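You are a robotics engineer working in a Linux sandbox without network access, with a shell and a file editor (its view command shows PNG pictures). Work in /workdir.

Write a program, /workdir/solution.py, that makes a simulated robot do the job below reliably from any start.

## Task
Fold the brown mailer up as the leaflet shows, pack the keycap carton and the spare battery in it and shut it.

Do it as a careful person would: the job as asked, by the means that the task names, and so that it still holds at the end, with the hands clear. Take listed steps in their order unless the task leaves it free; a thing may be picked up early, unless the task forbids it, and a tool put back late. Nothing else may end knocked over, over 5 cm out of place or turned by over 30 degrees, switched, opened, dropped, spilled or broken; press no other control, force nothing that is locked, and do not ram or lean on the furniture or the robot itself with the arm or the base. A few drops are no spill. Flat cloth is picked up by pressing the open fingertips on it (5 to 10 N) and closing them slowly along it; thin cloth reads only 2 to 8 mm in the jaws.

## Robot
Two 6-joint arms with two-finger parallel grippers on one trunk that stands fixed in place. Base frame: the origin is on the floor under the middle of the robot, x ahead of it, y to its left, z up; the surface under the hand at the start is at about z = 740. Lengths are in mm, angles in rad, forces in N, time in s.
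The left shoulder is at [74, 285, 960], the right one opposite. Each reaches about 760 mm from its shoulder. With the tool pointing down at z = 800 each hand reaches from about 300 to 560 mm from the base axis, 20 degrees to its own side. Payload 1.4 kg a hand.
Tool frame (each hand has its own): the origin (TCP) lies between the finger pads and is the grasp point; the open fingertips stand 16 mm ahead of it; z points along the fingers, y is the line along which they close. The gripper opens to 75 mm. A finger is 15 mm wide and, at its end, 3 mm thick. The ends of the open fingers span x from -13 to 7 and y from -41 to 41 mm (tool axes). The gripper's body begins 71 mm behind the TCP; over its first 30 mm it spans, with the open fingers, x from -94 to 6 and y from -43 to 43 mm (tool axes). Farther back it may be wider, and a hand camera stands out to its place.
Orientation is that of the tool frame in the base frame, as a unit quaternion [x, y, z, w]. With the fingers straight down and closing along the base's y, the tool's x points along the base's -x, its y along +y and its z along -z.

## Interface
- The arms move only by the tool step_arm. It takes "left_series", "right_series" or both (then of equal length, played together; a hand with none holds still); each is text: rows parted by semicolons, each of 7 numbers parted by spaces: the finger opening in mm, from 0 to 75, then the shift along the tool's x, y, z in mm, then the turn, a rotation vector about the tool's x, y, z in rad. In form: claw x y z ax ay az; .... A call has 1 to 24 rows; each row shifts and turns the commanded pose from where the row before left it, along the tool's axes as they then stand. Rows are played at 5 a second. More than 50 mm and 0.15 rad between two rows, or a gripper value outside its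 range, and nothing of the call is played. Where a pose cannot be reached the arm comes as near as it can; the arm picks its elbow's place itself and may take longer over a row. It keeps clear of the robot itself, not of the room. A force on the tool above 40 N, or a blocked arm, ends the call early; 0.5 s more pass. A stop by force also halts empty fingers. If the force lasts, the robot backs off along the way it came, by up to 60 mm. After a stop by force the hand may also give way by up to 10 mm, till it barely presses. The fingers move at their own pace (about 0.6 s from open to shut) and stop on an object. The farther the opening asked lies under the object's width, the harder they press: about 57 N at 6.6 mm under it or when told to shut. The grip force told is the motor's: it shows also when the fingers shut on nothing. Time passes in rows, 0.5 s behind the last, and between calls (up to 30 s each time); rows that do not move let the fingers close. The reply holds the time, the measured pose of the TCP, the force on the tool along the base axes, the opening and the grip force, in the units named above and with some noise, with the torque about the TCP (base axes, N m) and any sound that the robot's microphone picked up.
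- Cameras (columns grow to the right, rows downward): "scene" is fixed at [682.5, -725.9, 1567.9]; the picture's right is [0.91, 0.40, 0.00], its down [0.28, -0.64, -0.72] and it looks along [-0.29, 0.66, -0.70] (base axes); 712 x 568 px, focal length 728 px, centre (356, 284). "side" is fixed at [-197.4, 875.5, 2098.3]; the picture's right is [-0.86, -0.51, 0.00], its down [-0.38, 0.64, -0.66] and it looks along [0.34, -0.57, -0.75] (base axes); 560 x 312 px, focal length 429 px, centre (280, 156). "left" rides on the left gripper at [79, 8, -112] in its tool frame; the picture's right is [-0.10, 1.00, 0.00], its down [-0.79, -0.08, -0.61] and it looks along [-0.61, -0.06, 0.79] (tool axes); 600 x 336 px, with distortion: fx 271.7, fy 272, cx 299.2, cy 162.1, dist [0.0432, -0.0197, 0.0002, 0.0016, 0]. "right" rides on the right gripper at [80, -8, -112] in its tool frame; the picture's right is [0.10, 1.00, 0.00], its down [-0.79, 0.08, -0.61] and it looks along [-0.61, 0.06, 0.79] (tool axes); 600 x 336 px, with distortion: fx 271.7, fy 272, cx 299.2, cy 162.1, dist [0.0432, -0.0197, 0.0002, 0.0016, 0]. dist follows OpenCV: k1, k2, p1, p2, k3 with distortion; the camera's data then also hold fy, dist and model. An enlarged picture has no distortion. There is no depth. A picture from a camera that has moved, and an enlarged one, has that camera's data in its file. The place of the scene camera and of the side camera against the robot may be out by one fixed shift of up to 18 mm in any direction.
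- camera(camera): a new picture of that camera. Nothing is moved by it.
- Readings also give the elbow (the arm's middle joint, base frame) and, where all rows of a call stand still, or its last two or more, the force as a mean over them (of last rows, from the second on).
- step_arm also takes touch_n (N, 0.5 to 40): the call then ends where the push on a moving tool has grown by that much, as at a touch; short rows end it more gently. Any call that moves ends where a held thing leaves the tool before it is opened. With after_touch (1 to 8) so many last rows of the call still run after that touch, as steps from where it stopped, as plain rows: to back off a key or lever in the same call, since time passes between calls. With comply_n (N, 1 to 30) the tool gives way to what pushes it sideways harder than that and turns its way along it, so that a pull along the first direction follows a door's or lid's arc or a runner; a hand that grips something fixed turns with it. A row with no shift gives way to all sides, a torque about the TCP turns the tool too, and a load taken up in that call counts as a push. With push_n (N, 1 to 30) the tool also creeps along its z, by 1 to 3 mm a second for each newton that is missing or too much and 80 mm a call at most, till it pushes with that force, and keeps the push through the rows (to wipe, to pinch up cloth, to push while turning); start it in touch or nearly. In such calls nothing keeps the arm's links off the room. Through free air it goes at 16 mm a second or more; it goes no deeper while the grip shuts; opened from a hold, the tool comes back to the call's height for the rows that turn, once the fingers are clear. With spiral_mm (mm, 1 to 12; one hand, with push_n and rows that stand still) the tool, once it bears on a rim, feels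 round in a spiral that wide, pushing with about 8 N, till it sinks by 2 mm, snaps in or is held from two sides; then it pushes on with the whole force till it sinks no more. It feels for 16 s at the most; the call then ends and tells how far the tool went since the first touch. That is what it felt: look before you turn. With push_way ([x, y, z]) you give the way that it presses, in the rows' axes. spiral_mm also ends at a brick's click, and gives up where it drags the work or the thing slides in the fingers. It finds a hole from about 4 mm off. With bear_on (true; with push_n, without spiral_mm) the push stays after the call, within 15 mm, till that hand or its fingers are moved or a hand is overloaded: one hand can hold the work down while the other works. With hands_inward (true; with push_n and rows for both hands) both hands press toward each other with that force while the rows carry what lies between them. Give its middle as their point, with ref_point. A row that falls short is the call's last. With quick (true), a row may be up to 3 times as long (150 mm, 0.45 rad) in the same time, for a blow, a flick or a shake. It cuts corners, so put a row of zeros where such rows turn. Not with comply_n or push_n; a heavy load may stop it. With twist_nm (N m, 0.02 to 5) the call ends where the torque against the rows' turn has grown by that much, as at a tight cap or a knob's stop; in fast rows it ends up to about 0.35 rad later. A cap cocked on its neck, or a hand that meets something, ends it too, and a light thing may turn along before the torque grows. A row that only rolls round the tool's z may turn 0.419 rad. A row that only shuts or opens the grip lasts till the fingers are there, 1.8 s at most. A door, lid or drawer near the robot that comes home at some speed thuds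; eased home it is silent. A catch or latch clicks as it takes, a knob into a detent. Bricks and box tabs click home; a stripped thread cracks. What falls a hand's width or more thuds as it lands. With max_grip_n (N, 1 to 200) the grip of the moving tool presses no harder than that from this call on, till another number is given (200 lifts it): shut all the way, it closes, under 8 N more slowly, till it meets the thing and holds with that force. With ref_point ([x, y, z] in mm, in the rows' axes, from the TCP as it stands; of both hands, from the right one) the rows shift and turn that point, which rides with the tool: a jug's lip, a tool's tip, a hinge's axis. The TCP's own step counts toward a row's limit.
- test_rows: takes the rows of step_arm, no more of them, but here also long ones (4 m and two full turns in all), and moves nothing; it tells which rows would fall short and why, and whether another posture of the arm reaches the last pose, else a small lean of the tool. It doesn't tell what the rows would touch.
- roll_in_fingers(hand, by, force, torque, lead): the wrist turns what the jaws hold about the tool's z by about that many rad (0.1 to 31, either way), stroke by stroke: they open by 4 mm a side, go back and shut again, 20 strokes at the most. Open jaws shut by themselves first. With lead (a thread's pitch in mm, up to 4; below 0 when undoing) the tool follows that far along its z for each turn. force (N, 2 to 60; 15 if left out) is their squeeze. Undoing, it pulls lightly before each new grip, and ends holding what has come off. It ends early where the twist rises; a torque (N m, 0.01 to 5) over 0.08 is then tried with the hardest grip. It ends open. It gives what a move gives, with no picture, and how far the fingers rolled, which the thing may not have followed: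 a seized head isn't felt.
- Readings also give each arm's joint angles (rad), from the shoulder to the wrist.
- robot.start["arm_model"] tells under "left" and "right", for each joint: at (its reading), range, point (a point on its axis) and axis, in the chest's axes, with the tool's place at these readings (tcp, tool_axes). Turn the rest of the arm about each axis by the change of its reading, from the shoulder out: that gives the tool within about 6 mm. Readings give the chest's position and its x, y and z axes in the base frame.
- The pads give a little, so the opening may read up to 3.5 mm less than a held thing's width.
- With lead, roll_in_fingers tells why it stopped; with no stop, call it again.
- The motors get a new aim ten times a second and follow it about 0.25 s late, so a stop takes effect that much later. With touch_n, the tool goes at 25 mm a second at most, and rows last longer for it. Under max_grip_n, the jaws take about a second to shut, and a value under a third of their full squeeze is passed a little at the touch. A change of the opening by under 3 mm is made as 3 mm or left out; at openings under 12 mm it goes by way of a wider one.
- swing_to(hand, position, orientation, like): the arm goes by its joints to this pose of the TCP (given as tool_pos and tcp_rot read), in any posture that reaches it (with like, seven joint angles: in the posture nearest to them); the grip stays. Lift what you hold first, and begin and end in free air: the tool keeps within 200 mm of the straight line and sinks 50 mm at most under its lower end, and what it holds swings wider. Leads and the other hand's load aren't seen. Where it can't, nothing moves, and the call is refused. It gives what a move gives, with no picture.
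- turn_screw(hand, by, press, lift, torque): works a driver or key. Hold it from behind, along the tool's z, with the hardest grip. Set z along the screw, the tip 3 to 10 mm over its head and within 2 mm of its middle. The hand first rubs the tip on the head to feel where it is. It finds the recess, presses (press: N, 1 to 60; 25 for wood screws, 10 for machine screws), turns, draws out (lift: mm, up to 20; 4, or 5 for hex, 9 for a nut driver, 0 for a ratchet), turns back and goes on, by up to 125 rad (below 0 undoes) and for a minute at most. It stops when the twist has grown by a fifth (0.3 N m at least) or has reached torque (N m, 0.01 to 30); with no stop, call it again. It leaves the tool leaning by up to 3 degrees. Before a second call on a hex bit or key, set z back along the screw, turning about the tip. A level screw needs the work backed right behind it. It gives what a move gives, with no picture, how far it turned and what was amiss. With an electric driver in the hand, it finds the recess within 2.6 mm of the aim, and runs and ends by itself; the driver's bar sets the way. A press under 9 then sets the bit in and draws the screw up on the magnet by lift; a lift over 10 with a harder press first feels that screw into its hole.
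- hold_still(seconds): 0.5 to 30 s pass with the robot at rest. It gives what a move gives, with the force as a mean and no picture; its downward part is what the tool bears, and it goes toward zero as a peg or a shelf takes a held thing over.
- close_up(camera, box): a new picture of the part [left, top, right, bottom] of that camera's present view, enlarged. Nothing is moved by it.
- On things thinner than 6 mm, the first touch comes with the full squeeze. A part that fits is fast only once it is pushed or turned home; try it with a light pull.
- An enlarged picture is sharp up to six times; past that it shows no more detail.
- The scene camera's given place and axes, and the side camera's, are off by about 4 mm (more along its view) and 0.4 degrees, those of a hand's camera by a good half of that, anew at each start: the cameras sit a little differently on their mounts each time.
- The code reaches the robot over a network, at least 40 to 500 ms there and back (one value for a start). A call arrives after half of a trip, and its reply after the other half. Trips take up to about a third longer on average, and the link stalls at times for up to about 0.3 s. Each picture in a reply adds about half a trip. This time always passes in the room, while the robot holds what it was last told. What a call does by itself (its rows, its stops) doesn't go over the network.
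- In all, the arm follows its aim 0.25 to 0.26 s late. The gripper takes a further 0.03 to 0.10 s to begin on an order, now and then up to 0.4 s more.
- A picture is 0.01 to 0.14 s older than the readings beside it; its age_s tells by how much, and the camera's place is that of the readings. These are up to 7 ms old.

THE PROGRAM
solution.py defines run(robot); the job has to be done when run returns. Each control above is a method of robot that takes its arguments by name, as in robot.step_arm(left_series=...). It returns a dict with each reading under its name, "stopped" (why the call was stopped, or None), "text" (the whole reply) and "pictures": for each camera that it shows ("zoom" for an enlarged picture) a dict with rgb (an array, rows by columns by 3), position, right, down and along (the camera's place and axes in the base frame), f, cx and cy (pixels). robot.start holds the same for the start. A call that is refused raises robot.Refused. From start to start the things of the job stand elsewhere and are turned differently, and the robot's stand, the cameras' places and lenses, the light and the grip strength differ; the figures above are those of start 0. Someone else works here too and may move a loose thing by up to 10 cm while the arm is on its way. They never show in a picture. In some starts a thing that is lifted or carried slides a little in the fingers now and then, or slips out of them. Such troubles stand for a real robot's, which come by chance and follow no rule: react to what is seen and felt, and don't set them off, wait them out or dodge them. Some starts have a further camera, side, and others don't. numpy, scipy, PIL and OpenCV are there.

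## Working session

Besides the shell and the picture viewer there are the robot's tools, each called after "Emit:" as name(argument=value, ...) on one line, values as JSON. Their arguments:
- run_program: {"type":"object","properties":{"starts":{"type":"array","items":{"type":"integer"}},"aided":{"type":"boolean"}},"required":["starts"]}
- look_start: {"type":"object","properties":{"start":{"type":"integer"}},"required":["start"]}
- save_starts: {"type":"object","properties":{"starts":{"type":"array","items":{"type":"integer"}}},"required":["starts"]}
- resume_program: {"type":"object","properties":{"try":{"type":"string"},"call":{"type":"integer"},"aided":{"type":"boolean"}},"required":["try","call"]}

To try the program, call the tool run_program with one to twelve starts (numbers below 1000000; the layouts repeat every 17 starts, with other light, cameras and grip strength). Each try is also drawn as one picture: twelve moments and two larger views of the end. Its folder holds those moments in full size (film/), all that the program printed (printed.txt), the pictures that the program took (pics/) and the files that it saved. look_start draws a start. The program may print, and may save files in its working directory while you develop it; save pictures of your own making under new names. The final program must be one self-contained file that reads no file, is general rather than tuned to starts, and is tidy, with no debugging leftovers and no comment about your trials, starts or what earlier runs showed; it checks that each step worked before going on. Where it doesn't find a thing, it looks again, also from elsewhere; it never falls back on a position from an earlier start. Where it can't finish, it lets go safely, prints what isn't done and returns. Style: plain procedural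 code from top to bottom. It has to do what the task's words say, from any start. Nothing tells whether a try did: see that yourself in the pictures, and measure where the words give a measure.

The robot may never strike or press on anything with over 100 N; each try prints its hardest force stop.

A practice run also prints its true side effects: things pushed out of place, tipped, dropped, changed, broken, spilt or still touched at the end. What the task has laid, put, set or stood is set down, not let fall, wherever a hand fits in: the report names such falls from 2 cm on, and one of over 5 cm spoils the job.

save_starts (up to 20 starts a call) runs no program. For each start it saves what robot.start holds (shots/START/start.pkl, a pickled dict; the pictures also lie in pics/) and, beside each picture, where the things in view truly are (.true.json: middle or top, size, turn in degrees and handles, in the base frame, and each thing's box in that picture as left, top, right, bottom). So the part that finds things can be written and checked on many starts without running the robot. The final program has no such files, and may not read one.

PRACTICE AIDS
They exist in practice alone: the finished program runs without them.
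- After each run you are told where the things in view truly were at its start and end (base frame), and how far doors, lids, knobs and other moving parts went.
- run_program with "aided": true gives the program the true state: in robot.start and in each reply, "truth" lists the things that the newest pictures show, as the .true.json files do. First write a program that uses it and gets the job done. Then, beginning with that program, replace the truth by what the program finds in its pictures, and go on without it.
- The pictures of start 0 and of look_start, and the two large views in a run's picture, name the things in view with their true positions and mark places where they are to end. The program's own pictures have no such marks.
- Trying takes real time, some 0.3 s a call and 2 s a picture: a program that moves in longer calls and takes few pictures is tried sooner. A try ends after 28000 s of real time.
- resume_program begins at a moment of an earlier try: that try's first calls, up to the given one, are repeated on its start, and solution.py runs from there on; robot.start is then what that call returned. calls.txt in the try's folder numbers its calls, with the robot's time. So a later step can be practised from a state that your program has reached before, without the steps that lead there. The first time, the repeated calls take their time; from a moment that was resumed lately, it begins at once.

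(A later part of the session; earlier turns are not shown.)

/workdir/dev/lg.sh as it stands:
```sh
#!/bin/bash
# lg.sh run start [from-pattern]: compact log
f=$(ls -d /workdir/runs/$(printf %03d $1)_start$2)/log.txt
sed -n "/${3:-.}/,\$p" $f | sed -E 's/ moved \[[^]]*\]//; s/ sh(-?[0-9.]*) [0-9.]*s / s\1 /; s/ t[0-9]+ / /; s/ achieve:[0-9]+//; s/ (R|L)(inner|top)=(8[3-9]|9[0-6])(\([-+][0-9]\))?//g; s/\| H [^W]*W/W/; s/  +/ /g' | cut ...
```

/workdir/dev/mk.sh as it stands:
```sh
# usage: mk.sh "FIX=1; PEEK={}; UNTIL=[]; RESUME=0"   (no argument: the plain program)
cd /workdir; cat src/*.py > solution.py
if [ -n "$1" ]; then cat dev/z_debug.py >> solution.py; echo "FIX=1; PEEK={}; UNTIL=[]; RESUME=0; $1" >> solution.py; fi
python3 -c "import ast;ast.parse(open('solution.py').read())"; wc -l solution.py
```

```bash
cd /workdir && cat src/e_table.py
```

```text
# ---------------------------------------------------------------- the table, and sliding the mailer on it

MIDDLE = np.array([0.0, 55.0, 0.0])
OUTLINE = np.c_[RIM[::4, 1:3], 0 * RIM[::4, 0]]


def map_table(views):
    """Notes for each place how far it is from the table's end, and from what stands on its far side."""
    grid, wood, seen = table_grid(0, 5), 0, 0
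    for view in views:
        tint, ok = top_view(view, view["tint"], grid)
        wood, seen = wood + ok * (tint > 0.75 * np.median(view["tint"][(view["tint"] > 0.3) & ~view["dark"]])), seen + ok
    _, patch, stats, _ = cv2.connectedComponentsWithStats(((wood <= seen / 2) | (wood < 2)).astype(np.uint8))
    free = (patch == 0) | (stats[patch, cv2.CC_STAT_AREA] < 600)
    for name, mask in (("support", free), ("room", free | (grid[..., 0] < 560))):
        S[name] = 5 * cv2.distanceTransform(mask.astype(np.uint8), cv2.DIST_L2, 5)


def margin(name, points):
    cells = np.clip(np.round((points[..., :2] + [0, 750]) / 5).astype(int), 0, np.array(S[name].shape) - 1)
    return S[name][cells[..., 0], cells[..., 1]]


def work_place(wanted, borne):
    """How far from the wanted pose, and at which pose, the table bears these points of the mailer."""
    poses = pose_grid(np.array(wanted, float), np.arange(-100, 101, 5), np.arange(-15, 16, 5))
    lacking = np.maximum(15 - margin("support", carry_all(np.c_[borne, np.zeros(len(borne))], ZERO, poses)), 0).sum(1)
    cost = np.linalg.norm((poses - wanted) * [2, 1, 4], axis=1) + 20 * lacking
    return cost.min(), poses[cost.argmin()]


def next_stroke(pose, goal):
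    """The next pose on the way: the blank is turned where there is room for it, a part of the turn at a time."""
    here, there = carry(MIDDLE, ZERO, pose), carry(MIDDLE, ZERO, goal)
    left = wrap(goal[2] - pose[2])
    if abs(left) > 20:
        places = table_grid(-TABLE, 10).reshape(-1, 3)
        lacking = 3 * np.maximum(250 - margin("room", places), 0) + 10 * np.maximum(150 - margin("support", places), 0)
        there = places[(np.linalg.norm(places - there, axis=1) + lacking).argmin()]
        left *= (np.linalg.norm(there - here) < 50) / np.ceil(abs(left) / 40)
    middle = here + (there - here) / np.ceil(np.linalg.norm(there - here) / 160 + 1e-6)
    return np.r_[(middle - turn(UP, pose[2] + left) @ MIDDLE)[:2], pose[2] + left]


def swept_places(pose, goals):
    """Where the blank's outline passes on its way through the goals."""
    poses = [pose]
    for goal in goals:
        for _ in range(8):
            poses += list(np.linspace(poses[-1], next_stroke(poses[-1], goal), 5))
    return carry_all(OUTLINE, ZERO, np.array(poses)).reshape(-1, 3)


def slide_points(pose, goal):
    """For each hand its finished side wall's top to press on, or else flat card: far out, over the table and within easy reach."""
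    flat = cv2.erode(FACES[(CARRIED * abs(S["x"][BOX + 3:])).max(1) < 8].max(0), np.ones((35, 35)))
    rows, columns = np.nonzero(flat[::5, ::5])
    points = np.c_[5 * columns - 230, 5 * rows - 130, np.full(len(rows), TABLE + 2)]
    path, chosen = carry_all(points, ZERO, np.linspace(pose, goal, 5)), {}
    for h, out in zip(HANDS, (1, -1)):
        far = np.maximum(np.linalg.norm(path[..., :2] - S["arm"][h]["points"][0, :2], axis=2) - 420, 0)
        awkward = far + np.maximum(260 - path[..., 0], 0) + 4 * np.maximum(20 - margin("support", path), 0)
        chosen[h] = points[(out * path[..., 1] - 3 * awkward).min(0).argmax()]
        if h + " inner" in S["locked"]:
            chosen[h] = np.array([-85 * out, -10, TABLE + 64])
    return chosen


def slide_stroke(goal):
    """Both hands slide the card to the goal, the one with the longer way pressing harder; then they make up for their lag."""
    pose, R = S["x"][BOX:BOX + 3].copy(), {"left": ori(90, 0, 20), "right": ori(-90, 0, -20)}
    steps = np.linspace(pose, goal, int(np.linalg.norm((goal - pose) * [1, 1, 3]) / 12) + 4)
    paths = {h: carry_all(point[None], ZERO, steps)[:, 0] for h, point in slide_points(pose, goal).items()}
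    swing(**{h: spot(paths[h][0] + 60 * UP, R[h], 0) for h in HANDS})
    move(**{h: [spot(path[0] + 10 * UP, R[h]), spot(path[0], R[h], mm=5), spot(path[0], R[h], push=-4 * UP, rows=2)] for h, path in paths.items()})
    lengths, ways, press = {h: np.linalg.norm(path[-1] - path[0]) for h, path in paths.items()}, {}, {}
    for h in HANDS:
        path = paths[h] = paths[h] + tip(h) - paths[h][0]
        press[h] = 6 + 7 * lengths[h] / max(lengths.values())
        ways[h] = [spot(path[0], R[h], push=-press[h] * UP, rows=3)]
        for i, (a, b) in enumerate(zip(path, path[1:]), 1):
            ways[h].append(spot(b, R[h], push=press[h] * (0.42 * (b - a) / (np.linalg.norm(b - a) + 0.1) - UP), rows=3 if i == 1 else 1))
    for _ in range(4):
        move(**ways)
        lags = {h: (paths[h][-1] - tip(h)) * [1, 1, 0] for h in HANDS}
        if max(map(np.linalg.norm, lags.values())) < 4:
            break
        ways = {h: [dict(ways[h][-1], p=ways[h][-1]["p"] + np.clip(lags[h], -15, 15), rows=3)] for h in HANDS}
    move(**{h: [spot(tip(h), R[h], push=-press[h] * UP, rows=3), spot(tip(h), R[h]), spot(tip(h) + 60 * UP, R[h])] for h in HANDS})


def slide_mailer(goal):
    """Brings the mailer to its work place, and back there when it has strayed, unless a raised flap or wing is in the way."""
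    slack, S["place"] = 3.2 if S["locked"] else 1.7 if goal is S["place"] else 1, goal
    for _ in range(12):
        pose = S["x"][BOX:BOX + 3]
        raised = any(angle(h + part) > 20 and h + part not in S["locked"] for h in HANDS for part in (" outer", " wing"))
        if raised or np.linalg.norm(pose[:2] - goal[:2]) < 8 * slack and abs(wrap(pose[2] - goal[2])) < 2.5 * slack:
            break
        aim = next_stroke(pose, goal)
        use_frame([*aim[:2], -90] if abs(wrap(aim[2] + 90)) > 15 else aim)
        try:
            slide_stroke(aim)
            S["x"][BOX:BOX + 3] = aim
            rest()
        except Trouble as trouble:
            print("sliding the mailer: %s" % trouble)
            come_away()
        suspect({name: (angle(name) - 18, angle(name) + 9) for name in ("front", "back", "lid") if abs(angle(name)) > 8})
        find_mailer()
    use_frame()
    if not raised and np.linalg.norm(wrap(S["x"][BOX:BOX + 3] - goal, np.array([2000, 2000, 360])) * [1, 1, 2]) > 45:
        raise Trouble("could not slide the mailer within reach")
```

```bash
cd /workdir && bash dev/mk.sh 'FIX=0'
```

```text
1916 solution.py
```

Emit:
run_program(starts=[27,10,29,12], aided=true)

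```text
start 27: the program ran to its end; ended at 423 s after 209 calls; force stops 0; side effects: none; picture: runs/096_start27/film.png
truly, at the start (base frame, mm): brown mailer middle [520.0, 129.0, 741.0], turned 13.0 degrees; keycap carton middle [558.0, -89.0, 748.0], turned 154.0 degrees; brown mailer inside top [519.0, 133.0, 743.0], turned 13.0 degrees; spare battery middle [177.0, 440.0, 749.0], turned 56.0 degrees; brown mailer left lid wing middle [384.0, 270.0, 741.0], turned to 0.0 degrees (shut 90.0, open 0.0); brown mailer left back ear middle [395.0, 185.0, 741.0], turned to 0.0 degrees (shut 90.0, open 0.0); brown mailer left inner wall middle [339.0, 87.0, 741.0], turned to 0.0 degrees (shut 90.0, open 0.0); brown mailer left wall top middle [371.0, 94.0, 741.0], turned to 0.0 degrees (shut 90.0, open 0.0); brown mailer left outer wall middle [404.0, 102.0, 741.0], turned to -0.0 degrees (shut 90.0, open 0.0); brown mailer lid middle [481.0, 292.0, 741.0], turned to -0.0 degrees (shut 90.0, open 0.0); brown mailer tuck flap middle [463.0, 369.0, 741.0], turned to -0.0 degrees (shut 90.0, open 0.0); brown mailer back wall middle [500.0, 212.0, 741.0], turned to -0.0 degrees (shut 90.0, open 0.0); brown mailer left front ear middle [433.0, 23.0, 741.0], turned to -0.0 degrees (shut 90.0, open 0.0); brown mailer right lid wing middle [578.0, 315.0, 741.0], turned to 0.0 degrees (shut 90.0, open 0.0); brown mailer right back ear middle [606.0, 235.0, 741.0], turned to 0.0 degrees (shut 90.0, open 0.0); brown mailer front wall middle [539.0, 47.0, 741.0], turned to 0.0 degrees (shut 90.0, open 0.0)
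truly, at the end (base frame, mm): brown mailer middle [397.0, 69.0, 741.0], turned -85.0 degrees; keycap carton middle [625.0, -204.0, 748.0], turned 180.0 degrees; brown mailer inside top [401.0, 70.0, 743.0], turned -85.0 degrees; spare battery middle [177.0, 440.0, 749.0], turned 56.0 degrees; brown mailer left lid wing middle [487.0, 176.0, 845.0], turned to 1.2 degrees (shut 90.0, open 0.0); brown mailer right lid wing middle [504.0, -22.0, 844.0], turned to 0.3 degrees (shut 90.0, open 0.0); brown mailer right front ear middle [338.0, -44.0, 767.0], turned to -13.2 degrees (shut 90.0, open 0.0); brown mailer left front ear middle [320.0, 171.0, 767.0], turned to -13.2 degrees (shut 90.0, open 0.0); brown mailer left back ear middle [454.0, 183.0, 769.0], turned to -10.6 degrees (shut 90.0, open 0.0); brown mailer right back ear middle [471.0, -33.0, 769.0], turned to -10.6 degrees (shut 90.0, open 0.0); brown mailer right outer wall middle [407.0, -49.0, 742.0], turned to 0.1 degrees (shut 90.0, open 0.0); brown mailer left outer wall middle [387.0, 188.0, 742.0], turned to 0.0 degrees (shut 90.0, open 0.0); brown mailer left wall top middle [384.0, 222.0, 742.0], turned to -0.1 degrees (shut 90.0, open 0.0); brown mailer right wall top middle [410.0, -83.0, 742.0], turned to 0.5 degrees (shut 90.0, open 0.0); brown mailer left inner wall middle [382.0, 255.0, 742.0], turned to 0.1 degrees (shut 90.0, open 0.0); brown mailer right inner wall middle [412.0, -116.0, 742.0], turned to 0.0 degrees (shut 90.0, open 0.0)
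truly, parts that move: brown mailer left lid wing turns from 90 (shut) to 0 (open) degrees: 0 at the start, -0.1 to 6.4 on the way, 1.2 at the end; brown mailer left back ear turns from 90 (shut) to 0 (open) degrees: 0 at the start, -25 to 0.3 on the way, -10.6 at the end; brown mailer left inner wall turns from 90 (shut) to 0 (open) degrees: 0 at the start, 0 to 1 on the way, 0.1 at the end; brown mailer left wall top turns from 90 (shut) to 0 (open) degrees: 0 at the start, -0.2 to 0.8 on the way, -0.1 at the end; brown mailer left outer wall turns from 90 (shut) to 0 (open) degrees: -0 at the start, -1 to 0.3 on the way, 0 at the end; brown mailer lid turns from 90 (shut) to 0 (open) degrees: -0 at the start, -41.1 to 14.1 on the way, -19.4 at the end; brown mailer tuck flap turns from 90 (shut) to 0 (open) degrees: -0 at the start, -0.1 to 1.2 on the way, 0.3 at the end; brown mailer back wall turns from 90 (shut) to 0 (open) degrees: -0 at the start, -0.7 to 145.5 on the way, 75.4 at the end

start 10: the program ran to its end; ended at 428 s after 207 calls; force stops 0; side effects: none; picture: runs/096_start10/film.png
truly, at the start (base frame, mm): brown mailer middle [520.0, 129.0, 741.0], turned 13.0 degrees; keycap carton middle [558.0, -89.0, 748.0], turned 154.0 degrees; brown mailer inside top [519.0, 133.0, 743.0], turned 13.0 degrees; spare battery middle [177.0, 440.0, 749.0], turned 56.0 degrees; brown mailer left lid wing middle [384.0, 270.0, 741.0], turned to 0.0 degrees (shut 90.0, open 0.0); brown mailer left back ear middle [395.0, 185.0, 741.0], turned to 0.0 degrees (shut 90.0, open 0.0); brown mailer left inner wall middle [339.0, 87.0, 741.0], turned to 0.0 degrees (shut 90.0, open 0.0); brown mailer left wall top middle [371.0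, 94.0, 741.0], turned to 0.0 degrees (shut 90.0, open 0.0); brown mailer left outer wall middle [404.0, 102.0, 741.0], turned to -0.0 degrees (shut 90.0, open 0.0); brown mailer lid middle [481.0, 292.0, 741.0], turned to -0.0 degrees (shut 90.0, open 0.0); brown mailer back wall middle [500.0, 212.0, 741.0], turned to -0.0 degrees (shut 90.0, open 0.0); brown mailer tuck flap middle [463.0, 369.0, 741.0], turned to -0.0 degrees (shut 90.0, open 0.0); brown mailer left front ear middle [433.0, 23.0, 741.0], turned to -0.0 degrees (shut 90.0, open 0.0); brown mailer right lid wing middle [578.0, 315.0, 741.0], turned to 0.0 degrees (shut 90.0, open 0.0); brown mailer right back ear middle [606.0, 235.0, 741.0], turned to 0.0 degrees (shut 90.0, open 0.0); brown mailer front wall middle [539.0, 47.0, 741.0], turned to 0.0 degrees (shut 90.0, open 0.0)
truly, at the end (base frame, mm): brown mailer middle [396.0, 67.0, 741.0], turned -86.0 degrees; keycap carton middle [623.0, -204.0, 748.0], turned 180.0 degrees; brown mailer inside top [400.0, 67.0, 743.0], turned -86.0 degrees; spare battery middle [177.0, 440.0, 749.0], turned 56.0 degrees; brown mailer right lid wing middle [501.0, -25.0, 845.0], turned to 0.5 degrees (shut 90.0, open 0.0); brown mailer left lid wing middle [485.0, 174.0, 845.0], turned to 1.2 degrees (shut 90.0, open 0.0); brown mailer right front ear middle [336.0, -46.0, 767.0], turned to -13.2 degrees (shut 90.0, open 0.0); brown mailer left front ear middle [319.0, 170.0, 767.0], turned to -13.2 degrees (shut 90.0, open 0.0); brown mailer right back ear middle [469.0, -36.0, 769.0], turned to -10.6 degrees (shut 90.0, open 0.0); brown mailer left back ear middle [453.0, 180.0, 769.0], turned to -10.6 degrees (shut 90.0, open 0.0); brown mailer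 right outer wall middle [405.0, -52.0, 742.0], turned to 0.0 degrees (shut 90.0, open 0.0); brown mailer right wall top middle [408.0, -85.0, 742.0], turned to 0.7 degrees (shut 90.0, open 0.0); brown mailer left outer wall middle [387.0, 186.0, 742.0], turned to 0.1 degrees (shut 90.0, open 0.0); brown mailer left wall top middle [384.0, 219.0, 742.0], turned to -0.0 degrees (shut 90.0, open 0.0); brown mailer lid middle [493.0, 74.0, 845.0], turned to -19.5 degrees (shut 90.0, open 0.0); brown mailer right inner wall middle [410.0, -119.0, 742.0], turned to 0.0 degrees (shut 90.0, open 0.0)
truly, parts that move: brown mailer left lid wing turns from 90 (shut) to 0 (open) degrees: 0 at the start, 0 to 6.3 on the way, 1.2 at the end; brown mailer left back ear turns from 90 (shut) to 0 (open) degrees: 0 at the start, -24.2 to 0.3 on the way, -10.6 at the end; brown mailer left inner wall turns from 90 (shut) to 0 (open) degrees: 0 at the start, -0.1 to 1.2 on the way, 0.1 at the end; brown mailer left wall top turns from 90 (shut) to 0 (open) degrees: 0 at the start, -0.1 to 0.9 on the way, -0 at the end; brown mailer left outer wall turns from 90 (shut) to 0 (open) degrees: -0 at the start, -2.3 to 0.2 on the way, 0.1 at the end; brown mailer lid turns from 90 (shut) to 0 (open) degrees: -0 at the start, -41.2 to 13.6 on the way, -19.5 at the end; brown mailer back wall turns from 90 (shut) to 0 (open) degrees: -0 at the start, -0.8 to 145.1 on the way, 76.2 at the end; brown mailer tuck flap turns from 90 (shut) to 0 (open) degrees: -0 at the start, -0.1 to 1.1 on the way, 0.4 at the end

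start 29: the program ran to its end; ended at 747 s after 408 calls; force stops 3, the hardest at 40 N; side effects: none; picture: runs/096_start29/film.png
truly, at the start (base frame, mm): brown mailer middle [503.0, -194.0, 741.0], turned 7.0 degrees; keycap carton middle [546.0, -409.0, 748.0], turned -132.0 degrees; brown mailer inside top [503.0, -190.0, 743.0], turned 7.0 degrees; spare battery middle [499.0, 344.0, 749.0], turned 18.0 degrees; test card middle [130.0, 590.0, 850.0], turned 3.0 degrees; brown mailer left front ear middle [406.0, -290.0, 741.0], turned to -0.0 degrees (shut 90.0, open 0.0); pass stamp middle [0.0, 690.0, 889.0], turned 0.0 degrees; brown mailer left inner wall middle [319.0, -217.0, 741.0], turned to -0.0 degrees (shut 90.0, open 0.0); brown mailer left wall top middle [352.0, -213.0, 741.0], turned to -0.0 degrees (shut 90.0, open 0.0); brown mailer left outer wall middle [385.0, -209.0, 741.0], turned to -0.0 degrees (shut 90.0, open 0.0); brown mailer front wall middle [514.0, -277.0, 741.0], turned to 0.0 degrees (shut 90.0, open 0.0)
truly, at the end (base frame, mm): brown mailer middle [375.0, 8.0, 741.0], turned -93.0 degrees; keycap carton middle [380.0, -11.0, 751.0], turned -93.0 degrees; brown mailer inside top [379.0, 8.0, 743.0], turned -93.0 degrees; spare battery middle [376.0, 60.0, 752.0], turned -1.0 degrees; brown mailer right wall top middle [372.0, -77.0, 802.0], turned to 90.5 degrees (shut 90.0, open 0.0); brown mailer left wall top middle [379.0, 93.0, 803.0], turned to 87.4 degrees (shut 90.0, open 0.0); brown mailer right lid wing middle [373.0, -69.0, 778.0], turned to 90.0 degrees (shut 90.0, open 0.0); brown mailer left lid wing middle [380.0, 85.0, 778.0], turned to 90.3 degrees (shut 90.0, open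 0.0); brown mailer right outer wall middle [371.0, -80.0, 772.0], turned to 89.5 degrees (shut 90.0, open 0.0); brown mailer left outer wall middle [379.0, 97.0, 772.0], turned to 89.5 degrees (shut 90.0, open 0.0); brown mailer left front ear middle [349.0, 95.0, 771.0], turned to 89.5 degrees (shut 90.0, open 0.0); brown mailer right front ear middle [341.0, -75.0, 771.0], turned to 89.5 degrees (shut 90.0, open 0.0); brown mailer right inner wall middle [372.0, -73.0, 772.0], turned to 88.9 degrees (shut 90.0, open 0.0); brown mailer left inner wall middle [379.0, 90.0, 773.0], turned to 91.9 degrees (shut 90.0, open 0.0); brown mailer right back ear middle [401.0, -78.0, 770.0], turned to 89.5 degrees (shut 90.0, open 0.0); brown mailer left back ear middle [409.0, 92.0, 770.0], turned to 89.5 degrees (shut 90.0, open 0.0)
truly, parts that move: brown mailer left front ear turns from 90 (shut) to 0 (open) degrees: -0 at the start, -21.9 to 162.1 on the way, 89.5 at the end; brown mailer left inner wall turns from 90 (shut) to 0 (open) degrees: -0 at the start, -0.5 to 111.1 on the way, 91.9 at the end; brown mailer left wall top turns from 90 (shut) to 0 (open) degrees: -0 at the start, -0.4 to 99.1 on the way, 87.4 at the end; brown mailer left outer wall turns from 90 (shut) to 0 (open) degrees: -0 at the start, -0.2 to 90.4 on the way, 89.5 at the end; brown mailer front wall turns from 90 (shut) to 0 (open) degrees: 0 at the start, -2.8 to 144.3 on the way, 89.4 at the end; brown mailer left back ear turns from 90 (shut) to 0 (open) degrees: 0 at the start, -28.6 to 152.4 on the way, 89.5 at the end; brown mailer back wall turns from 90 (shut) to 0 (open) degrees: -0 at the start, -0.1 to 147.2 on the way, 91 at the end; brown mailer left lid wing turns from 90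 (shut) to 0 (open) degrees: 0 at the start, 0 to 157.5 on the way, 90.3 at the end

start 12: the program ran to its end; ended at 727 s after 401 calls; force stops 2, the hardest at 40 N; side effects: none; picture: runs/096_start12/film.png
truly, at the start (base frame, mm): brown mailer middle [503.0, -194.0, 741.0], turned 7.0 degrees; keycap carton middle [546.0, -409.0, 748.0], turned -132.0 degrees; brown mailer inside top [503.0, -190.0, 743.0], turned 7.0 degrees; spare battery middle [499.0, 344.0, 749.0], turned 18.0 degrees; test card middle [130.0, 590.0, 850.0], turned 3.0 degrees; brown mailer left front ear middle [406.0, -290.0, 741.0], turned to -0.0 degrees (shut 90.0, open 0.0); brown mailer left inner wall middle [319.0, -217.0, 741.0], turned to -0.0 degrees (shut 90.0, open 0.0); brown mailer left wall top middle [352.0, -213.0, 741.0], turned to -0.0 degrees (shut 90.0, open 0.0); brown mailer left outer wall middle [385.0, -209.0, 741.0], turned to -0.0 degrees (shut 90.0, open 0.0); pass stamp middle [0.0, 690.0, 889.0], turned 0.0 degrees
truly, at the end (base frame, mm): brown mailer middle [380.0, -2.0, 741.0], turned -91.0 degrees; keycap carton middle [385.0, -22.0, 751.0], turned -92.0 degrees; brown mailer inside top [384.0, -2.0, 743.0], turned -91.0 degrees; spare battery middle [388.0, 48.0, 752.0], turned 0.0 degrees; brown mailer left wall top middle [382.0, 84.0, 803.0], turned to 88.3 degrees (shut 90.0, open 0.0); brown mailer right wall top middle [379.0, -87.0, 803.0], turned to 84.8 degrees (shut 90.0, open 0.0); brown mailer left lid wing middle [383.0, 76.0, 778.0], turned to 89.0 degrees (shut 90.0, open 0.0); brown mailer right lid wing middle [380.0, -79.0, 778.0], turned to 89.8 degrees (shut 90.0, open 0.0); brown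 mailer left outer wall middle [382.0, 87.0, 772.0], turned to 89.5 degrees (shut 90.0, open 0.0); brown mailer left front ear middle [352.0, 84.0, 771.0], turned to 89.5 degrees (shut 90.0, open 0.0); brown mailer right outer wall middle [379.0, -90.0, 772.0], turned to 89.6 degrees (shut 90.0, open 0.0); brown mailer left inner wall middle [382.0, 80.0, 773.0], turned to 91.0 degrees (shut 90.0, open 0.0); brown mailer right inner wall middle [379.0, -83.0, 773.0], turned to 94.5 degrees (shut 90.0, open 0.0); brown mailer right front ear middle [348.0, -86.0, 771.0], turned to 89.5 degrees (shut 90.0, open 0.0); brown mailer right back ear middle [408.0, -87.0, 770.0], turned to 89.5 degrees (shut 90.0, open 0.0); brown mailer left back ear middle [412.0, 83.0, 770.0], turned to 89.5 degrees (shut 90.0, open 0.0)
truly, parts that move: brown mailer left front ear turns from 90 (shut) to 0 (open) degrees: -0 at the start, -27.6 to 166.5 on the way, 89.5 at the end; brown mailer left inner wall turns from 90 (shut) to 0 (open) degrees: -0 at the start, -0.7 to 111.3 on the way, 91 at the end; brown mailer left wall top turns from 90 (shut) to 0 (open) degrees: -0 at the start, -0.5 to 99 on the way, 88.3 at the end; brown mailer left outer wall turns from 90 (shut) to 0 (open) degrees: -0 at the start, -0.1 to 90.4 on the way, 89.5 at the end; brown mailer front wall turns from 90 (shut) to 0 (open) degrees: 0 at the start, -1.7 to 146.3 on the way, 89.4 at the end; brown mailer left back ear turns from 90 (shut) to 0 (open) degrees: 0 at the start, -25.9 to 156.4 on the way, 89.5 at the end; brown mailer back wall turns from 90 (shut) to 0 (open) degrees: -0 at the start, -0.1 to 145.8 on the way, 91 at the end; brown mailer left lid wing turns from 90 (shut) to 0 (open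) degrees: 0 at the start, 0 to 156.1 on the way, 89 at the end
```

```bash
cd /workdir && python3 -W ignore dev/an.py 96; W=170 dev/lg.sh 96 27
```

```text
start10 FAIL sh0.71 | #155 the right forearm leant on something, up to 11 N | #156 the right forearm leant on something, up to 11 N | [178] fold the ears: the right arm cannot reach | [178] fold the ears: the right arm cannot reach | [178] fold the ears: the right arm cannot reach | [178] Stopped: could not fold the ears. Not done: the ears, the side walls, packing, shutting th | ears R #178 x3
start12 OK sh0.43 | [30] sliding the mailer: stopped in row 9 (right hand): the force on the tool passed its limit  | [30] sliding the mailer: stopped in row 14 (right hand): the force on the tool passed its limit
start27 FAIL sh0.71 | #157 the right forearm leant on something, up to 10 N | #158 the right forearm leant on something, up to 10 N | [180] fold the ears: the right arm cannot reach | [180] fold the ears: the right arm cannot reach | [180] fold the ears: the right arm cannot reach | [180] Stopped: could not fold the ears. Not done: the ears, the side walls, packing, shutting th | ears R #180 x3
start29 OK sh0.58 | [30] sliding the mailer: stopped in row 14 (right hand): the force on the tool passed its limit | [30] sliding the mailer: stopped in row 9 (right hand): the force on the tool passed its limit  | [30] sliding the mailer: stopped in row 9 (right hand): the force on the tool passed its limit 
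== survey #0 t0
 box [514.7 129.7 13.4] off [-5.3 0.7 0.4] joints [-0. -0.1 -0.3 0.1 -0.4 0.9] [ 0. -0.2 -0.1 -0.2 -1. -0.6] items [171.7 439. 56. ] [553.3 -88. 154. ]
== handle battery put_aside #27 t46
== handle carton put_aside #27 t46
 item0 #30 locate:1389 carton [552.6 -86. 154. ] clar 0.87 err [-0.1 2.3 -0.4] z 8 tilt 0 
 item1 #46 locate:1389 carton [ 621.3 -201.3 0. ] clar 0.89 err [ 1.6 2. -0.4] z 8 tilt 0 
 look2 #51 handle:1461 s0.71 box [515 130 13] err [0.1 0.3 0. ] 
 look3 #54 make_room:1747 s0.71 box [515 130 13] err [0. 0.3 0. ] 
== slide_mailer 17 #54 t87
 look4 #65 slide_mailer:1001 s0.69 box [461 64 13] err [ 1.6 -0.7 -0.4] Lfe=-2(+2) 
 look5 #76 slide_mailer:1001 s0.72 box [436 64 -14] err [ 0.9 -0. -0.6] Lfe=-0 
 look6 #87 slide_mailer:1001 s0.70 box [411 76 -43] err [ 0.8 -0.4 -0.5] 
 look7 #98 slide_mailer:1001 s0.67 box [394 94 -61] err [-0. 0.5 0.1] 
 look8 #107 slide_mailer:1001 s0.67 box [388 112 -80] err [ 0.2 -0.3 -0.7] 
 look9 #118 slide_mailer:1001 s0.73 box [343 80 -83] err [0.4 0.5 0.1] 
 look10 #126 slide_mailer:1001 s0.70 box [337 61 -85] err [ 1. 0.1 -0.6] 
== achieve fold the front wall L #126 t214
 look11 #136 raise_front:1097 s0.63 box [338 62 -87] err [-1.2 -1.1 0. ] front=60 W 59 -82 50 (-1.6 5.9 -2.8) g62 lag 4 6 1
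 look12 #145 s0.72 box [339 62 -87] err [ 0.1 -0.2 -0.7] Lfe=-13 front=87 Rfe=-13(+2) 
== achieve fold the back wall L #145 t264
 look13 #152 raise_back:1151 s0.76 box [337 61 -87] err [ 0.7 -1.6 0.1] back=4(-2) front=73(+11) W 110 214 43 (-0.2 0.7 -1.0) g62 lag 2 1 -0
 #155 the right forearm leant on something, up to 4 N
 #157 the right forearm leant on something, up to 10 N
 #158 the right forearm leant on something, up to 10 N
 look14 #162 s0.67 box [341 62 -88] err [ 0.8 -0.5 -0.6] lid=-20(-2) Lbe=-11(-3) Rbe=-11(-2) 
== slide_mailer 6 #162 t323
 look15 #172 slide_mailer:1001 s0.65 box [406 68 -80] err [ 1.6 -1.3 -0.2] front=72 
 look16 #180 slide_mailer:1001 s0.69 box [392 70 -85] err [ 0.5 -0.4 -0.6] 
== achieve fold the ears R #180 t356
fold the ears: the right arm cannot reach
 look17 #188 s0.70 box [392 70 -85] err [ 0.4 -0.4 -0.6] Rbe=-11 Rfe=-13(-2) 
fold the ears: the right arm cannot reach
 look18 #196 s0.68 box [392 70 -85] err [ 0.5 0.6 -0.6] Rbe=-11 Rfe=-13(-2) 
fold the ears: the right arm cannot reach
 look19 #204 s0.71 box [392 70 -85] err [ 0.7 0.5 -0.6] Rbe=-11 Rfe=-13(-2) 
Stopped: could not fold the ears. Not done: the ears, the side walls, packing, shutting the lid.
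 peek20 #209 end box [ 1 -1] +1 W 116 -21 147 (0.2 0.4 -0.5) g8 lag 1 -1 1
done calls 209 real 384
```

View /workdir/runs/096_start27/film.png

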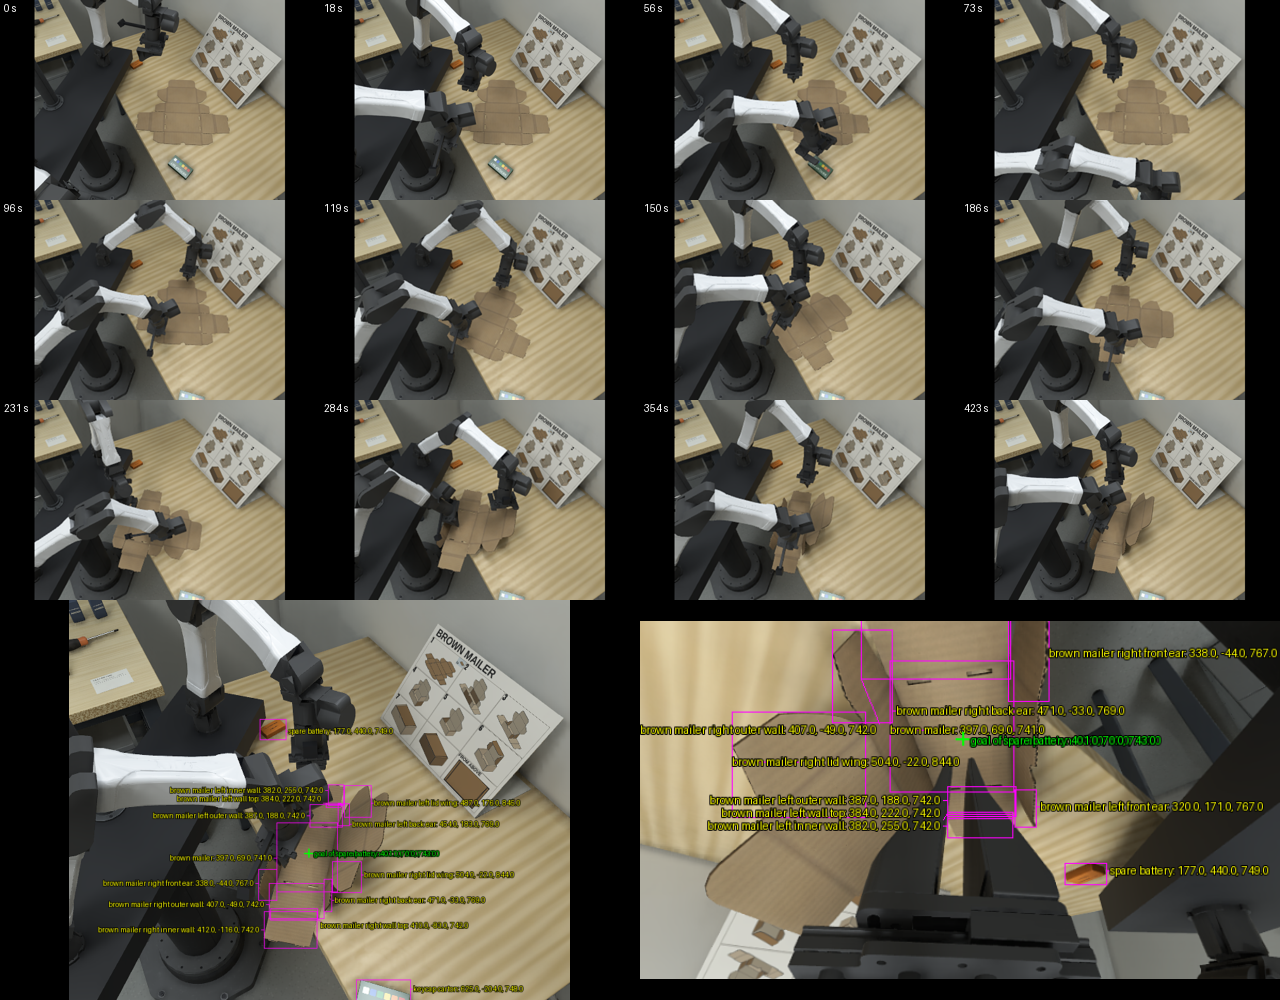

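```bash
cd /workdir && cat src/f_fold.py
```

```text
# ---------------------------------------------------------------- folding

LID_BACK = (-45, 21)


def rest():
    """Both hands go to where they are clear of the mailer and their cameras see it."""
    move(options=dict(max_grip_n=200), work=[way([115, -20, 145], ori(-15, 14, -5), 0)], hold=[way([-115, -20, 145], ori(195, -14, -5), 0)])
    anchor()
    S["trail"] = []


def come_away():
    """The hands go straight up and over to their rest."""
    lift_off()
    go_round(hand("work"), way([150, -20, 160], ori(-15, 14, -5), 0))
    go_round(hand("hold"), way([-150, -20, 160], ori(195, -14, -5), 0))
    rest()


def recover():
    """After a trouble the hands come to rest, if they can by the way that they came."""
    try:
        back_out()
        rest()
    except Trouble:
        come_away()


def hold_down(p, R, above=90):
    """The holding hand's way down onto the point p, on which it then presses."""
    S["hold"] = way(p, R)
    return [way(p + above * UP, R, 0), way(p + 10 * UP, R), way(p, R, mm=5), brace(ZERO)]


def brace(push, rows=4):
    return dict(S["hold"], push=work_axes() @ push - 16 * UP, rows=rows)


def let_go(above=90):
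    return [dict(S["hold"], p=S["hold"]["p"] + z * UP) for z in (0, 12, above)]


def panel(name, **angles):
    """The turn and shift of a wall or the lid in the mailer's frame."""
    return folded({**{crease: angle(crease) for crease in ("front", "back", "lid")}, **angles})[name]


def swung(out, angle):
    """Directions along and across a flap that points out when flat and is raised by angle."""
    c, s = cos_sin(angle)
    return out * c + UP * s, UP * c - out * s


def edge_way(flap, angle, press, lift, rock=24, yaw=4, deep=0, beyond=0, z=0, down=0, grip=62, back=7, **pace):
    """The outer finger's pad against a flap's far edge, pressing toward the crease and lifting."""
    out, along = flap["out"], flap["along"]
    R = turn(cross(out, along), yaw) @ tilt(tilt(frame(-UP, along), along, rock), out, back)
    radial, across = swung(out, angle)
    return way(flap["crease"] + z * UP + radial * (flap["reach"] + beyond), R, grip, fingertip(R, out, grip / 2) + [6.5, 0, -deep],
               across * lift - radial * press - UP * down, on_pad=True, **pace)


def catch_edge(flap, press, attempt):
    """Feels for the table, presses the pad against the flat card's edge and rocks it, so that the edge rides up onto the pad."""
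    touch = edge_way(flap, 0, 0, 0, 0, -9, beyond=8, z=-9 - attempt, mm=4)
    move(work=[edge_way(flap, 0, 0, 0, 0, -9, beyond=10, z=10)])
    floats = np.clip(where("work", touch["at"])[2] - 10, -2, 5)
    move(work=[touch])
    z = max(where("work", touch["at"])[2], -4) - floats - 0.5 - 1.5 * attempt
    move(hold=[brace(flap["out"] * press / 2, 6)],
         work=[edge_way(flap, 0, 0, 0, 0, -9, beyond=6, z=z, down=2, rows=1), edge_way(flap, 0, 3, 0, 0, -9, z=z, down=2, rows=3),
               edge_way(flap, 0, press, 0, 0, -9, z=z, down=2, rows=3)])
    move(work=[edge_way(flap, 0, press, 0, 24, -9, z=z, down=3, rows=8)])
    move(work=[edge_way(flap, 0, press, 0, z=z, down=2, rows=5)])


def raise_front(attempt):
    flap = dict(crease=np.array([55, -54, 0]), out=-EY, along=EX, reach=60)
    leant = tilt(ori(-107), [-1, 0.3, 0], 35)
    holding = hold_down(np.array([-14, 38, 2]), leant, 50)
    suspect({"front": (0, 111), "left front ear": (-24, 6), "right front ear": (-24, 6)})
    move(hold=[way([-120, 30, 100], leant)])
    if angle("front") < 15:
        swing(work=edge_way(flap, 0, 0, 0, 0, -9, beyond=10, z=35))
        move(hold=holding)
        catch_edge(flap, 8, attempt)
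        move(work=[edge_way(flap, 6, 8, 1.8, deep=5, rows=3), edge_way(flap, 16, 8, 4.4, deep=5, rows=3),
                   edge_way(flap, 30, 7, 4.6, deep=5, rows=4), edge_way(flap, 55, 4, 4.6, 26, 0, 8, rows=5)])
        expect({"front": 50})
        glance({"front": (0, 75)})
        if angle("front") < 30:
            raise Trouble("the front wall's edge slipped off the finger")
    else:
        behind = min(angle("front") - 10, 55)
        swing(work=edge_way(flap, behind, 0, 0, 26, 0, 8, 8, z=50))
        move(hold=holding)
        move(work=[edge_way(flap, behind, 0, 0, 26, 0, 8, 8, mm=10), edge_way(flap, 55, 2, 4.6, 26, 0, 10, mm=5)])
    R = ori(0, 30, -5)

    def over(angle, r, push=0, grip=34, mm=8):
        radial, across = swung(-EY, angle)
        return way([63, -54, 0] + r * radial, R, grip, fingertip(R, -EY, grip / 2) + 6 * EX, push * across, mm=mm, on_pad=True)

    move(hold=[brace(-3 * EY)], work=[edge_way(flap, 70, 1, 4.5, 28, 0, 14, grip=55, mm=5), over(90, 46, 5, 40)])
    move(work=[over(120, 50, 5), over(144, 52, 10)])
    wait(12)
    move(hold=[brace(ZERO)], work=[over(130, 52, 2), over(100, 52), over(80, 52), over(80, 100, mm=20)])
    move(hold=let_go(), work=[way([150, -20, 120], R)])
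    expect({"front": 86, "left front ear": -11, "right front ear": -11})


def lid_height():
    Q, t = panel("lid")
    return (Q @ [80, 212, 1.5] + t)[2]


def raise_back(attempt):
    out, along = heading(70.4), heading(-19.6)
    point, leant, upright = np.array([-8, -16, 2]), ori(180, -20, -26), ori(180, -20, -5)
    holding = [way(point + [0, 3, 10], upright), way(point + [0, 0, 8], leant)] + hold_down(point, leant)[2:]
    R = tilt(tilt(frame(-UP, along), along, 10), out, 5)
    pad = fingertip(R, out, 31) + 6 * EX

    def edge(off, z, press=0, down=0, **pace):
        return way([96, 207, z] + out * off, R, 62, pad, -out * press - UP * down, **pace)

    def lift(angle, x, r, press=0, push=0, z=0, mm=8):
        radial, across = swung(EY, angle)
        return way([x, 54, z] + r * radial, R, 62, pad, push * across - press * (radial + 0.35 * EX), mm=mm)

    def under(angle, x, r, press=0, push=0, z=0, R=ori(0, 35, 22), mm=12):
        radial, across = swung(EY, angle)
        return way([x, 54, z] + r * radial, R, 0, fingertip(R, -EY, 2.5), push * across - press * radial, mm=mm)

    suspect({"front": (54, 99), "back": (0, 111), "lid": LID_BACK, "left back ear": (-24, 6), "right back ear": (-24, 6)})
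    swing(hold=way(point + [-25, 5, 80], upright, 0), work=way([170, 120, 110], R, 0))
    move(hold=holding)
    if lid_height() < 12:
        move(work=[edge(8, 35), edge(8, 6), edge(8, -1, mm=4), edge(-1, -1, mm=4)])
        move(hold=[brace(2 * out)], work=[edge(-2, -1, 3, 7, rows=4), edge(-2, -1, 5, 2, rows=3), edge(-2, -1, 5, rows=2)])
        move(work=[lift(angle, 95, 150, 4.8, 1.7, -1, 4) for angle in (10, 22, 35)])
        move(hold=[brace(ZERO)], work=[lift(22, 95, 153, 1, 0.5, -2), lift(15, 98, 160), lift(15, 108, 165)])
        expect({"back": 8})
        glance({"back": (0, 24)})
        if lid_height() < 8:
            raise Trouble("the lid's edge slipped off the finger")
    low, start = tilt(frame(-UP, along), along, 35), np.clip(angle("back") - 12, 8, 55)
    stages = [(25, 83, 156, 4, 1.5, -16, low, 6), (45, 83, 154, 3, 1.5, -16, low, 8), (60, 83, 152, 2, 1.5, -16, low),
              (75, 83, 135, 1, 1.5, 0, ori(0, 35, 0)), (90, 83, 130, 1, 1.5), (105, 80, 115, 1, 1.7), (115, 70, 85, 1, 2.3),
              (122, 62, 55, 1, 3.5), (142, 62, 55, 0, 10)]
    move(work=[under(start + 12, 110 + 1.4 * (start - 8), 180, R=low, mm=20), under(start, 105, 170, z=-16, R=low, mm=15),
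               under(start, 85, 160, z=-16, R=low, mm=8), under(start, 83, 158, 4, z=-16, R=low, mm=8)])
    move(work=[under(*stage) for stage in stages if stage[0] > start])
    wait(12)
    move(work=[under(125, 62, 55, 0, 2, mm=8), under(95, 62, 55, mm=8), under(60, 62, 55, mm=15), under(60, 170, 60, mm=40),
               way([190, 50, 70], ori(0, 35, 0)), way([180, -10, 110], ori(0, 25, -8))])
    move(hold=[S["hold"], way(point + [0, 3, 8], leant), way([-30, -5, 10], ori(180, -25, -10)), way([-60, -5, 90], ori(180, -25, -10))])
    expect({"front": angle("front") - 10, "back": 82, "lid": -20, "left back ear": -11, "right back ear": -11})


# For each ear: its angle, how far out and up it is pushed, the hand's lean toward X and Y, and the push.
EAR_STROKES = {
    "back": [(-14, 95, 22, 28, 18), (-38, 46, 18, 28, 22), (-10, 38, 18, 28, 25, 1), (35, 37, 18, 34, 10, 2),
             (80, 37, 18, 35, -10, 2.3), (120, 37, 18, 30, -20, 2.3), (150, 37, 18, 30, -28, 2.3)],
    "front": [(-22, 95, 30, 30, -5), (-42, 48, 20, 30, -10), (-10, 38, 18, 30, -18, 1), (35, 37, 18, 34, -12, 2),
              (80, 37, 18, 35, 0, 2.3), (120, 37, 18, 35, 10, 2.3), (145, 37, 18, 35, 14, 2.3)]}
EAR_FOLDED = 80


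def fold_ears(attempt):
    def behind(wall, angle, r, up, lean_x, lean_y, push=0):
        (Q, t), (radial, across) = panel(wall), swung(EX, angle)
        point = [85, (54 + up) * (1 if wall == "back" else -1), 1.5] + r * radial
        return way(Q @ point + t, ori(-160, lean_x, lean_y), 0, push=push * Q @ across)

    suspect({"front": (48, 99), "back": (48, 99), "lid": LID_BACK, "front ear": (-15, 120), "back ear": (-15, 120)})
    move(hold=hold_down(np.array([-46, -3, 2]), ori(180, -20, -8)),
         work=[way([180, -10, 110], ori(-30, 25, -8)), way([200, 0, 70], ori(-100, 25, 0)), way([190, 30, 45], ori(-160, 28, 10))])
    for wall, strokes in EAR_STROKES.items():
        if angle(wall + " ear") < EAR_FOLDED:
            move(work=[behind(wall, *stroke) for stroke in strokes[:2]])
            move(10, work=[behind(wall, *stroke) for stroke in strokes[2:]])
            wait(4 + 6 * attempt)
            move(14, work=[behind(wall, *stroke[:5]) for stroke in strokes[5:3:-1]]
                 + [behind(wall, 60, 60, 25, *strokes[4][3:5]), behind(wall, 35, 100, 40, *strokes[4][3:5])])
            expect({wall + " ear": 86})
    move(hold=let_go(), work=[way([190, -30, 100], ori(-90, 25, 0)), way([170, -10, 110], ori(0, 25, -8))])


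def straighten_walls():
    """Folding the ears has bent both walls outward; this pushes them upright again."""
    def wing(back, x=100, off=5, push=0):
        Q, t = panel("lid", back=back)
        return way(Q @ [x, 205, 1.5] + t + [0, off, -18], ori(0, 35, -8), 0, push=-push * EY)

    def front(angle, r, off, push=0, x=60):
        radial, across = swung(-EY, angle)
        return way([x, -54, 1.5] + r * radial + off * across, ori(0, 35, -8), 0, push=push * across)

    if angle("back") < 82:
        now = angle("back")
        move(work=[way([200, 40, 110], ori(0, 35, -8)), wing(now, 150, 20), wing(now, 100, 20)])
        move(12, work=[wing(now), wing(max(now, 78), push=0.5), wing(92, push=1.5), wing(75), wing(75, 165)])
        expect({"back": 83})
    if angle("front") < 82:
        move(work=[way([190, -20, 90], ori(0, 35, -8)), front(55, 55, -8, x=140), front(55, 50, -8)])
        move(12, work=[front(75, 48, -6, 1), front(90, 48, -6, 3), front(60, 50, -8), front(55, 55, -8, x=140)])
        expect({"front": 85})
    move(work=[way([200, -30, 100], ori(0, 35, -8))])


def lift_side_flap(attempt):
    flap = dict(crease=np.array([88.3, -8, 0]), out=EX, along=-EY, reach=127)
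    move(work=[edge_way(flap, 0, 0, 0, 0, -9, beyond=10, z=45)])
    catch_edge(flap, 6, attempt)
    move(work=[edge_way(flap, 4, 5, 0.8, deep=5, rows=3), edge_way(flap, 14, 4, 1.4, deep=5, rows=4),
               edge_way(flap, 30, 3, 1.5, deep=5, rows=5), edge_way(flap, 55, 1.5, 1.5, 26, 0, 10, rows=6)])
    expect({"outer": 45, "top": 12, "inner": 10})
    glance({"outer": (0, 66)})
    if angle("outer") < 25:
        raise Trouble("the side flap's edge slipped off the finger")
    move(hold=[brace(EX)], work=[edge_way(flap, 85, 0, 1.5, 26, 0, 14, -3, back=12, rows=6)])
    move(15, work=[edge_way(flap, 65, 0, 0, 26, 0, 14, -1, back=12), edge_way(flap, 50, 0, 0, 26, 0, 0, 23, back=12)])
    expect({"outer": 37, "top": 2, "inner": 1})


def side_finger(which, x, z, lean, grip=0, push=ZERO):
    """One fingertip of the hand that reaches over the side wall from the front: the inner (-1) or the outer one (1)."""
    R = ori(-90, lean, -25)
    return way([x, 4, z], R, grip, fingertip(R, which * EX, grip / 2), push, on_pad=True)


def roll_side_wall():
    """The fingers push the side flap upright; then, opening, they roll its end over and down."""
    def outside(angle, r, lean, push=0, grip=0):
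        radial, across = swung(EX, angle)
        return side_finger(1 if grip else -1, *([88.3, 0, 1.5] + r * radial - 3 * across)[::2], lean, grip, push * across)

    def rolled(angle, lean, grip, push_x, push_z):
        radial, across = swung(EX, 90 + angle)
        point = [88.3 - 6.8 * angle / 150, 0, 62.5] + 45 * radial - 2 * across
        return side_finger(-1, *point[::2], lean, grip, np.array([push_x, 0, push_z]))

    now, bent = angle("outer"), angle("top") > 30
    suspect({"outer": (0, 96), "top": (45, 90), "inner": (45, 108)})
    if bent:
        move(work=[side_finger(1, 200, 110, 35, 75), side_finger(1, 180, 35, 35, 75), outside(now - 15, 55, 35, 0, 75)])
        move(10, work=[outside(now, 48, 35, 2, 75), outside(max(now, 70), 46, 35, 3, 75), outside(90, 46, 35, 3.5, 75), outside(90, 44, 20, 3, 68)])
    else:
        move(work=[way([215, 0, 130], ori(-90, 25, -25), 0), outside(now - 22, 135, 28), outside(now - 14, 105, 28)])
        move(12, work=[outside(now, 105, 28, 1), outside(70, 105, 25, 1.6), outside(90, 106, 22, 2)])
        move(10, work=[rolled(20, 18, 12, -3.3, -1.2), rolled(45, 14, 45, -2.5, -2.5), rolled(65, 12, 64, -1.5, -3.2), rolled(90, 12, 62, 0, -3.5)])
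    move(8, work=[rolled(105, 11, 56, -1, -3.4), rolled(120, 10, 50, -1.5, -3), rolled(135, 9, 42, -2, -2.5), rolled(150, 8, 32, -2.5, -2)])


def lock_side_wall():
    """The fingers pinch the rolled wall together and the palm presses it down, so that its tabs click into the floor."""
    def palm(z, grip, push, lean=0, x=85, **pace):
        return way([x, y, z], ori(-90, lean, -45), grip, at, push, **pace)

    at, y = np.array([6, 0, -58]), -22
    move(5, work=[palm(69, 29, [-2, 1.5, -1], x=77), palm(69, 29, [-2, 1.5, -1], x=77, rows=2)])
    y = where("work", at)[1]
    move(work=[palm(67, 0, ZERO, rows=4), palm(67, 0, ZERO, rows=5)])
    move(options=dict(max_grip_n=8), work=[palm(65, 0, -6 * UP, -2, rows=4), palm(64, 0, -16 * UP, -2, rows=5), palm(64, 0, -16 * UP, -2, rows=4)])
    move(options=dict(max_grip_n=200), work=[palm(64, 22, -16 * UP, -2, rows=3), palm(64, 22, -16 * UP, -2, rows=2)])
    if S["clicks"] < 2:
        move(work=[palm(64, 22, -21 * UP, -5, rows=3), palm(64, 22, -21 * UP, -5, rows=3)])
    move(hold=[brace(ZERO, 6)], work=[palm(66, 22, ZERO, rows=6), palm(70, 32, ZERO, rows=2), way([85, 0, 90], ori(-90, 0, -25))])


SIDE_WALL = ("front ear", "back ear", "outer", "top", "inner")


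def build_side(attempt):
    suspect({"lid": LID_BACK, "outer": (0, 60)})
    move(hold=hold_down(np.array([-28, 0, 2]), ori(180, -32, -3)), work=[way([180, -10, 130], ori(0, 25, -8))])
    if angle("outer") < 20 and angle("top") < 30:
        straighten_walls()
        lift_side_flap(attempt)
    roll_side_wall()
    try:
        lock_side_wall()
    finally:
        if S["clicks"] >= 2:
            S["locked"] |= {named(name) for name in SIDE_WALL}
            expect(dict.fromkeys(SIDE_WALL + ("front", "back"), 90))
    move(hold=let_go(), work=[way([140, -10, 120], ori(-45, 20, -15), 0)])
```

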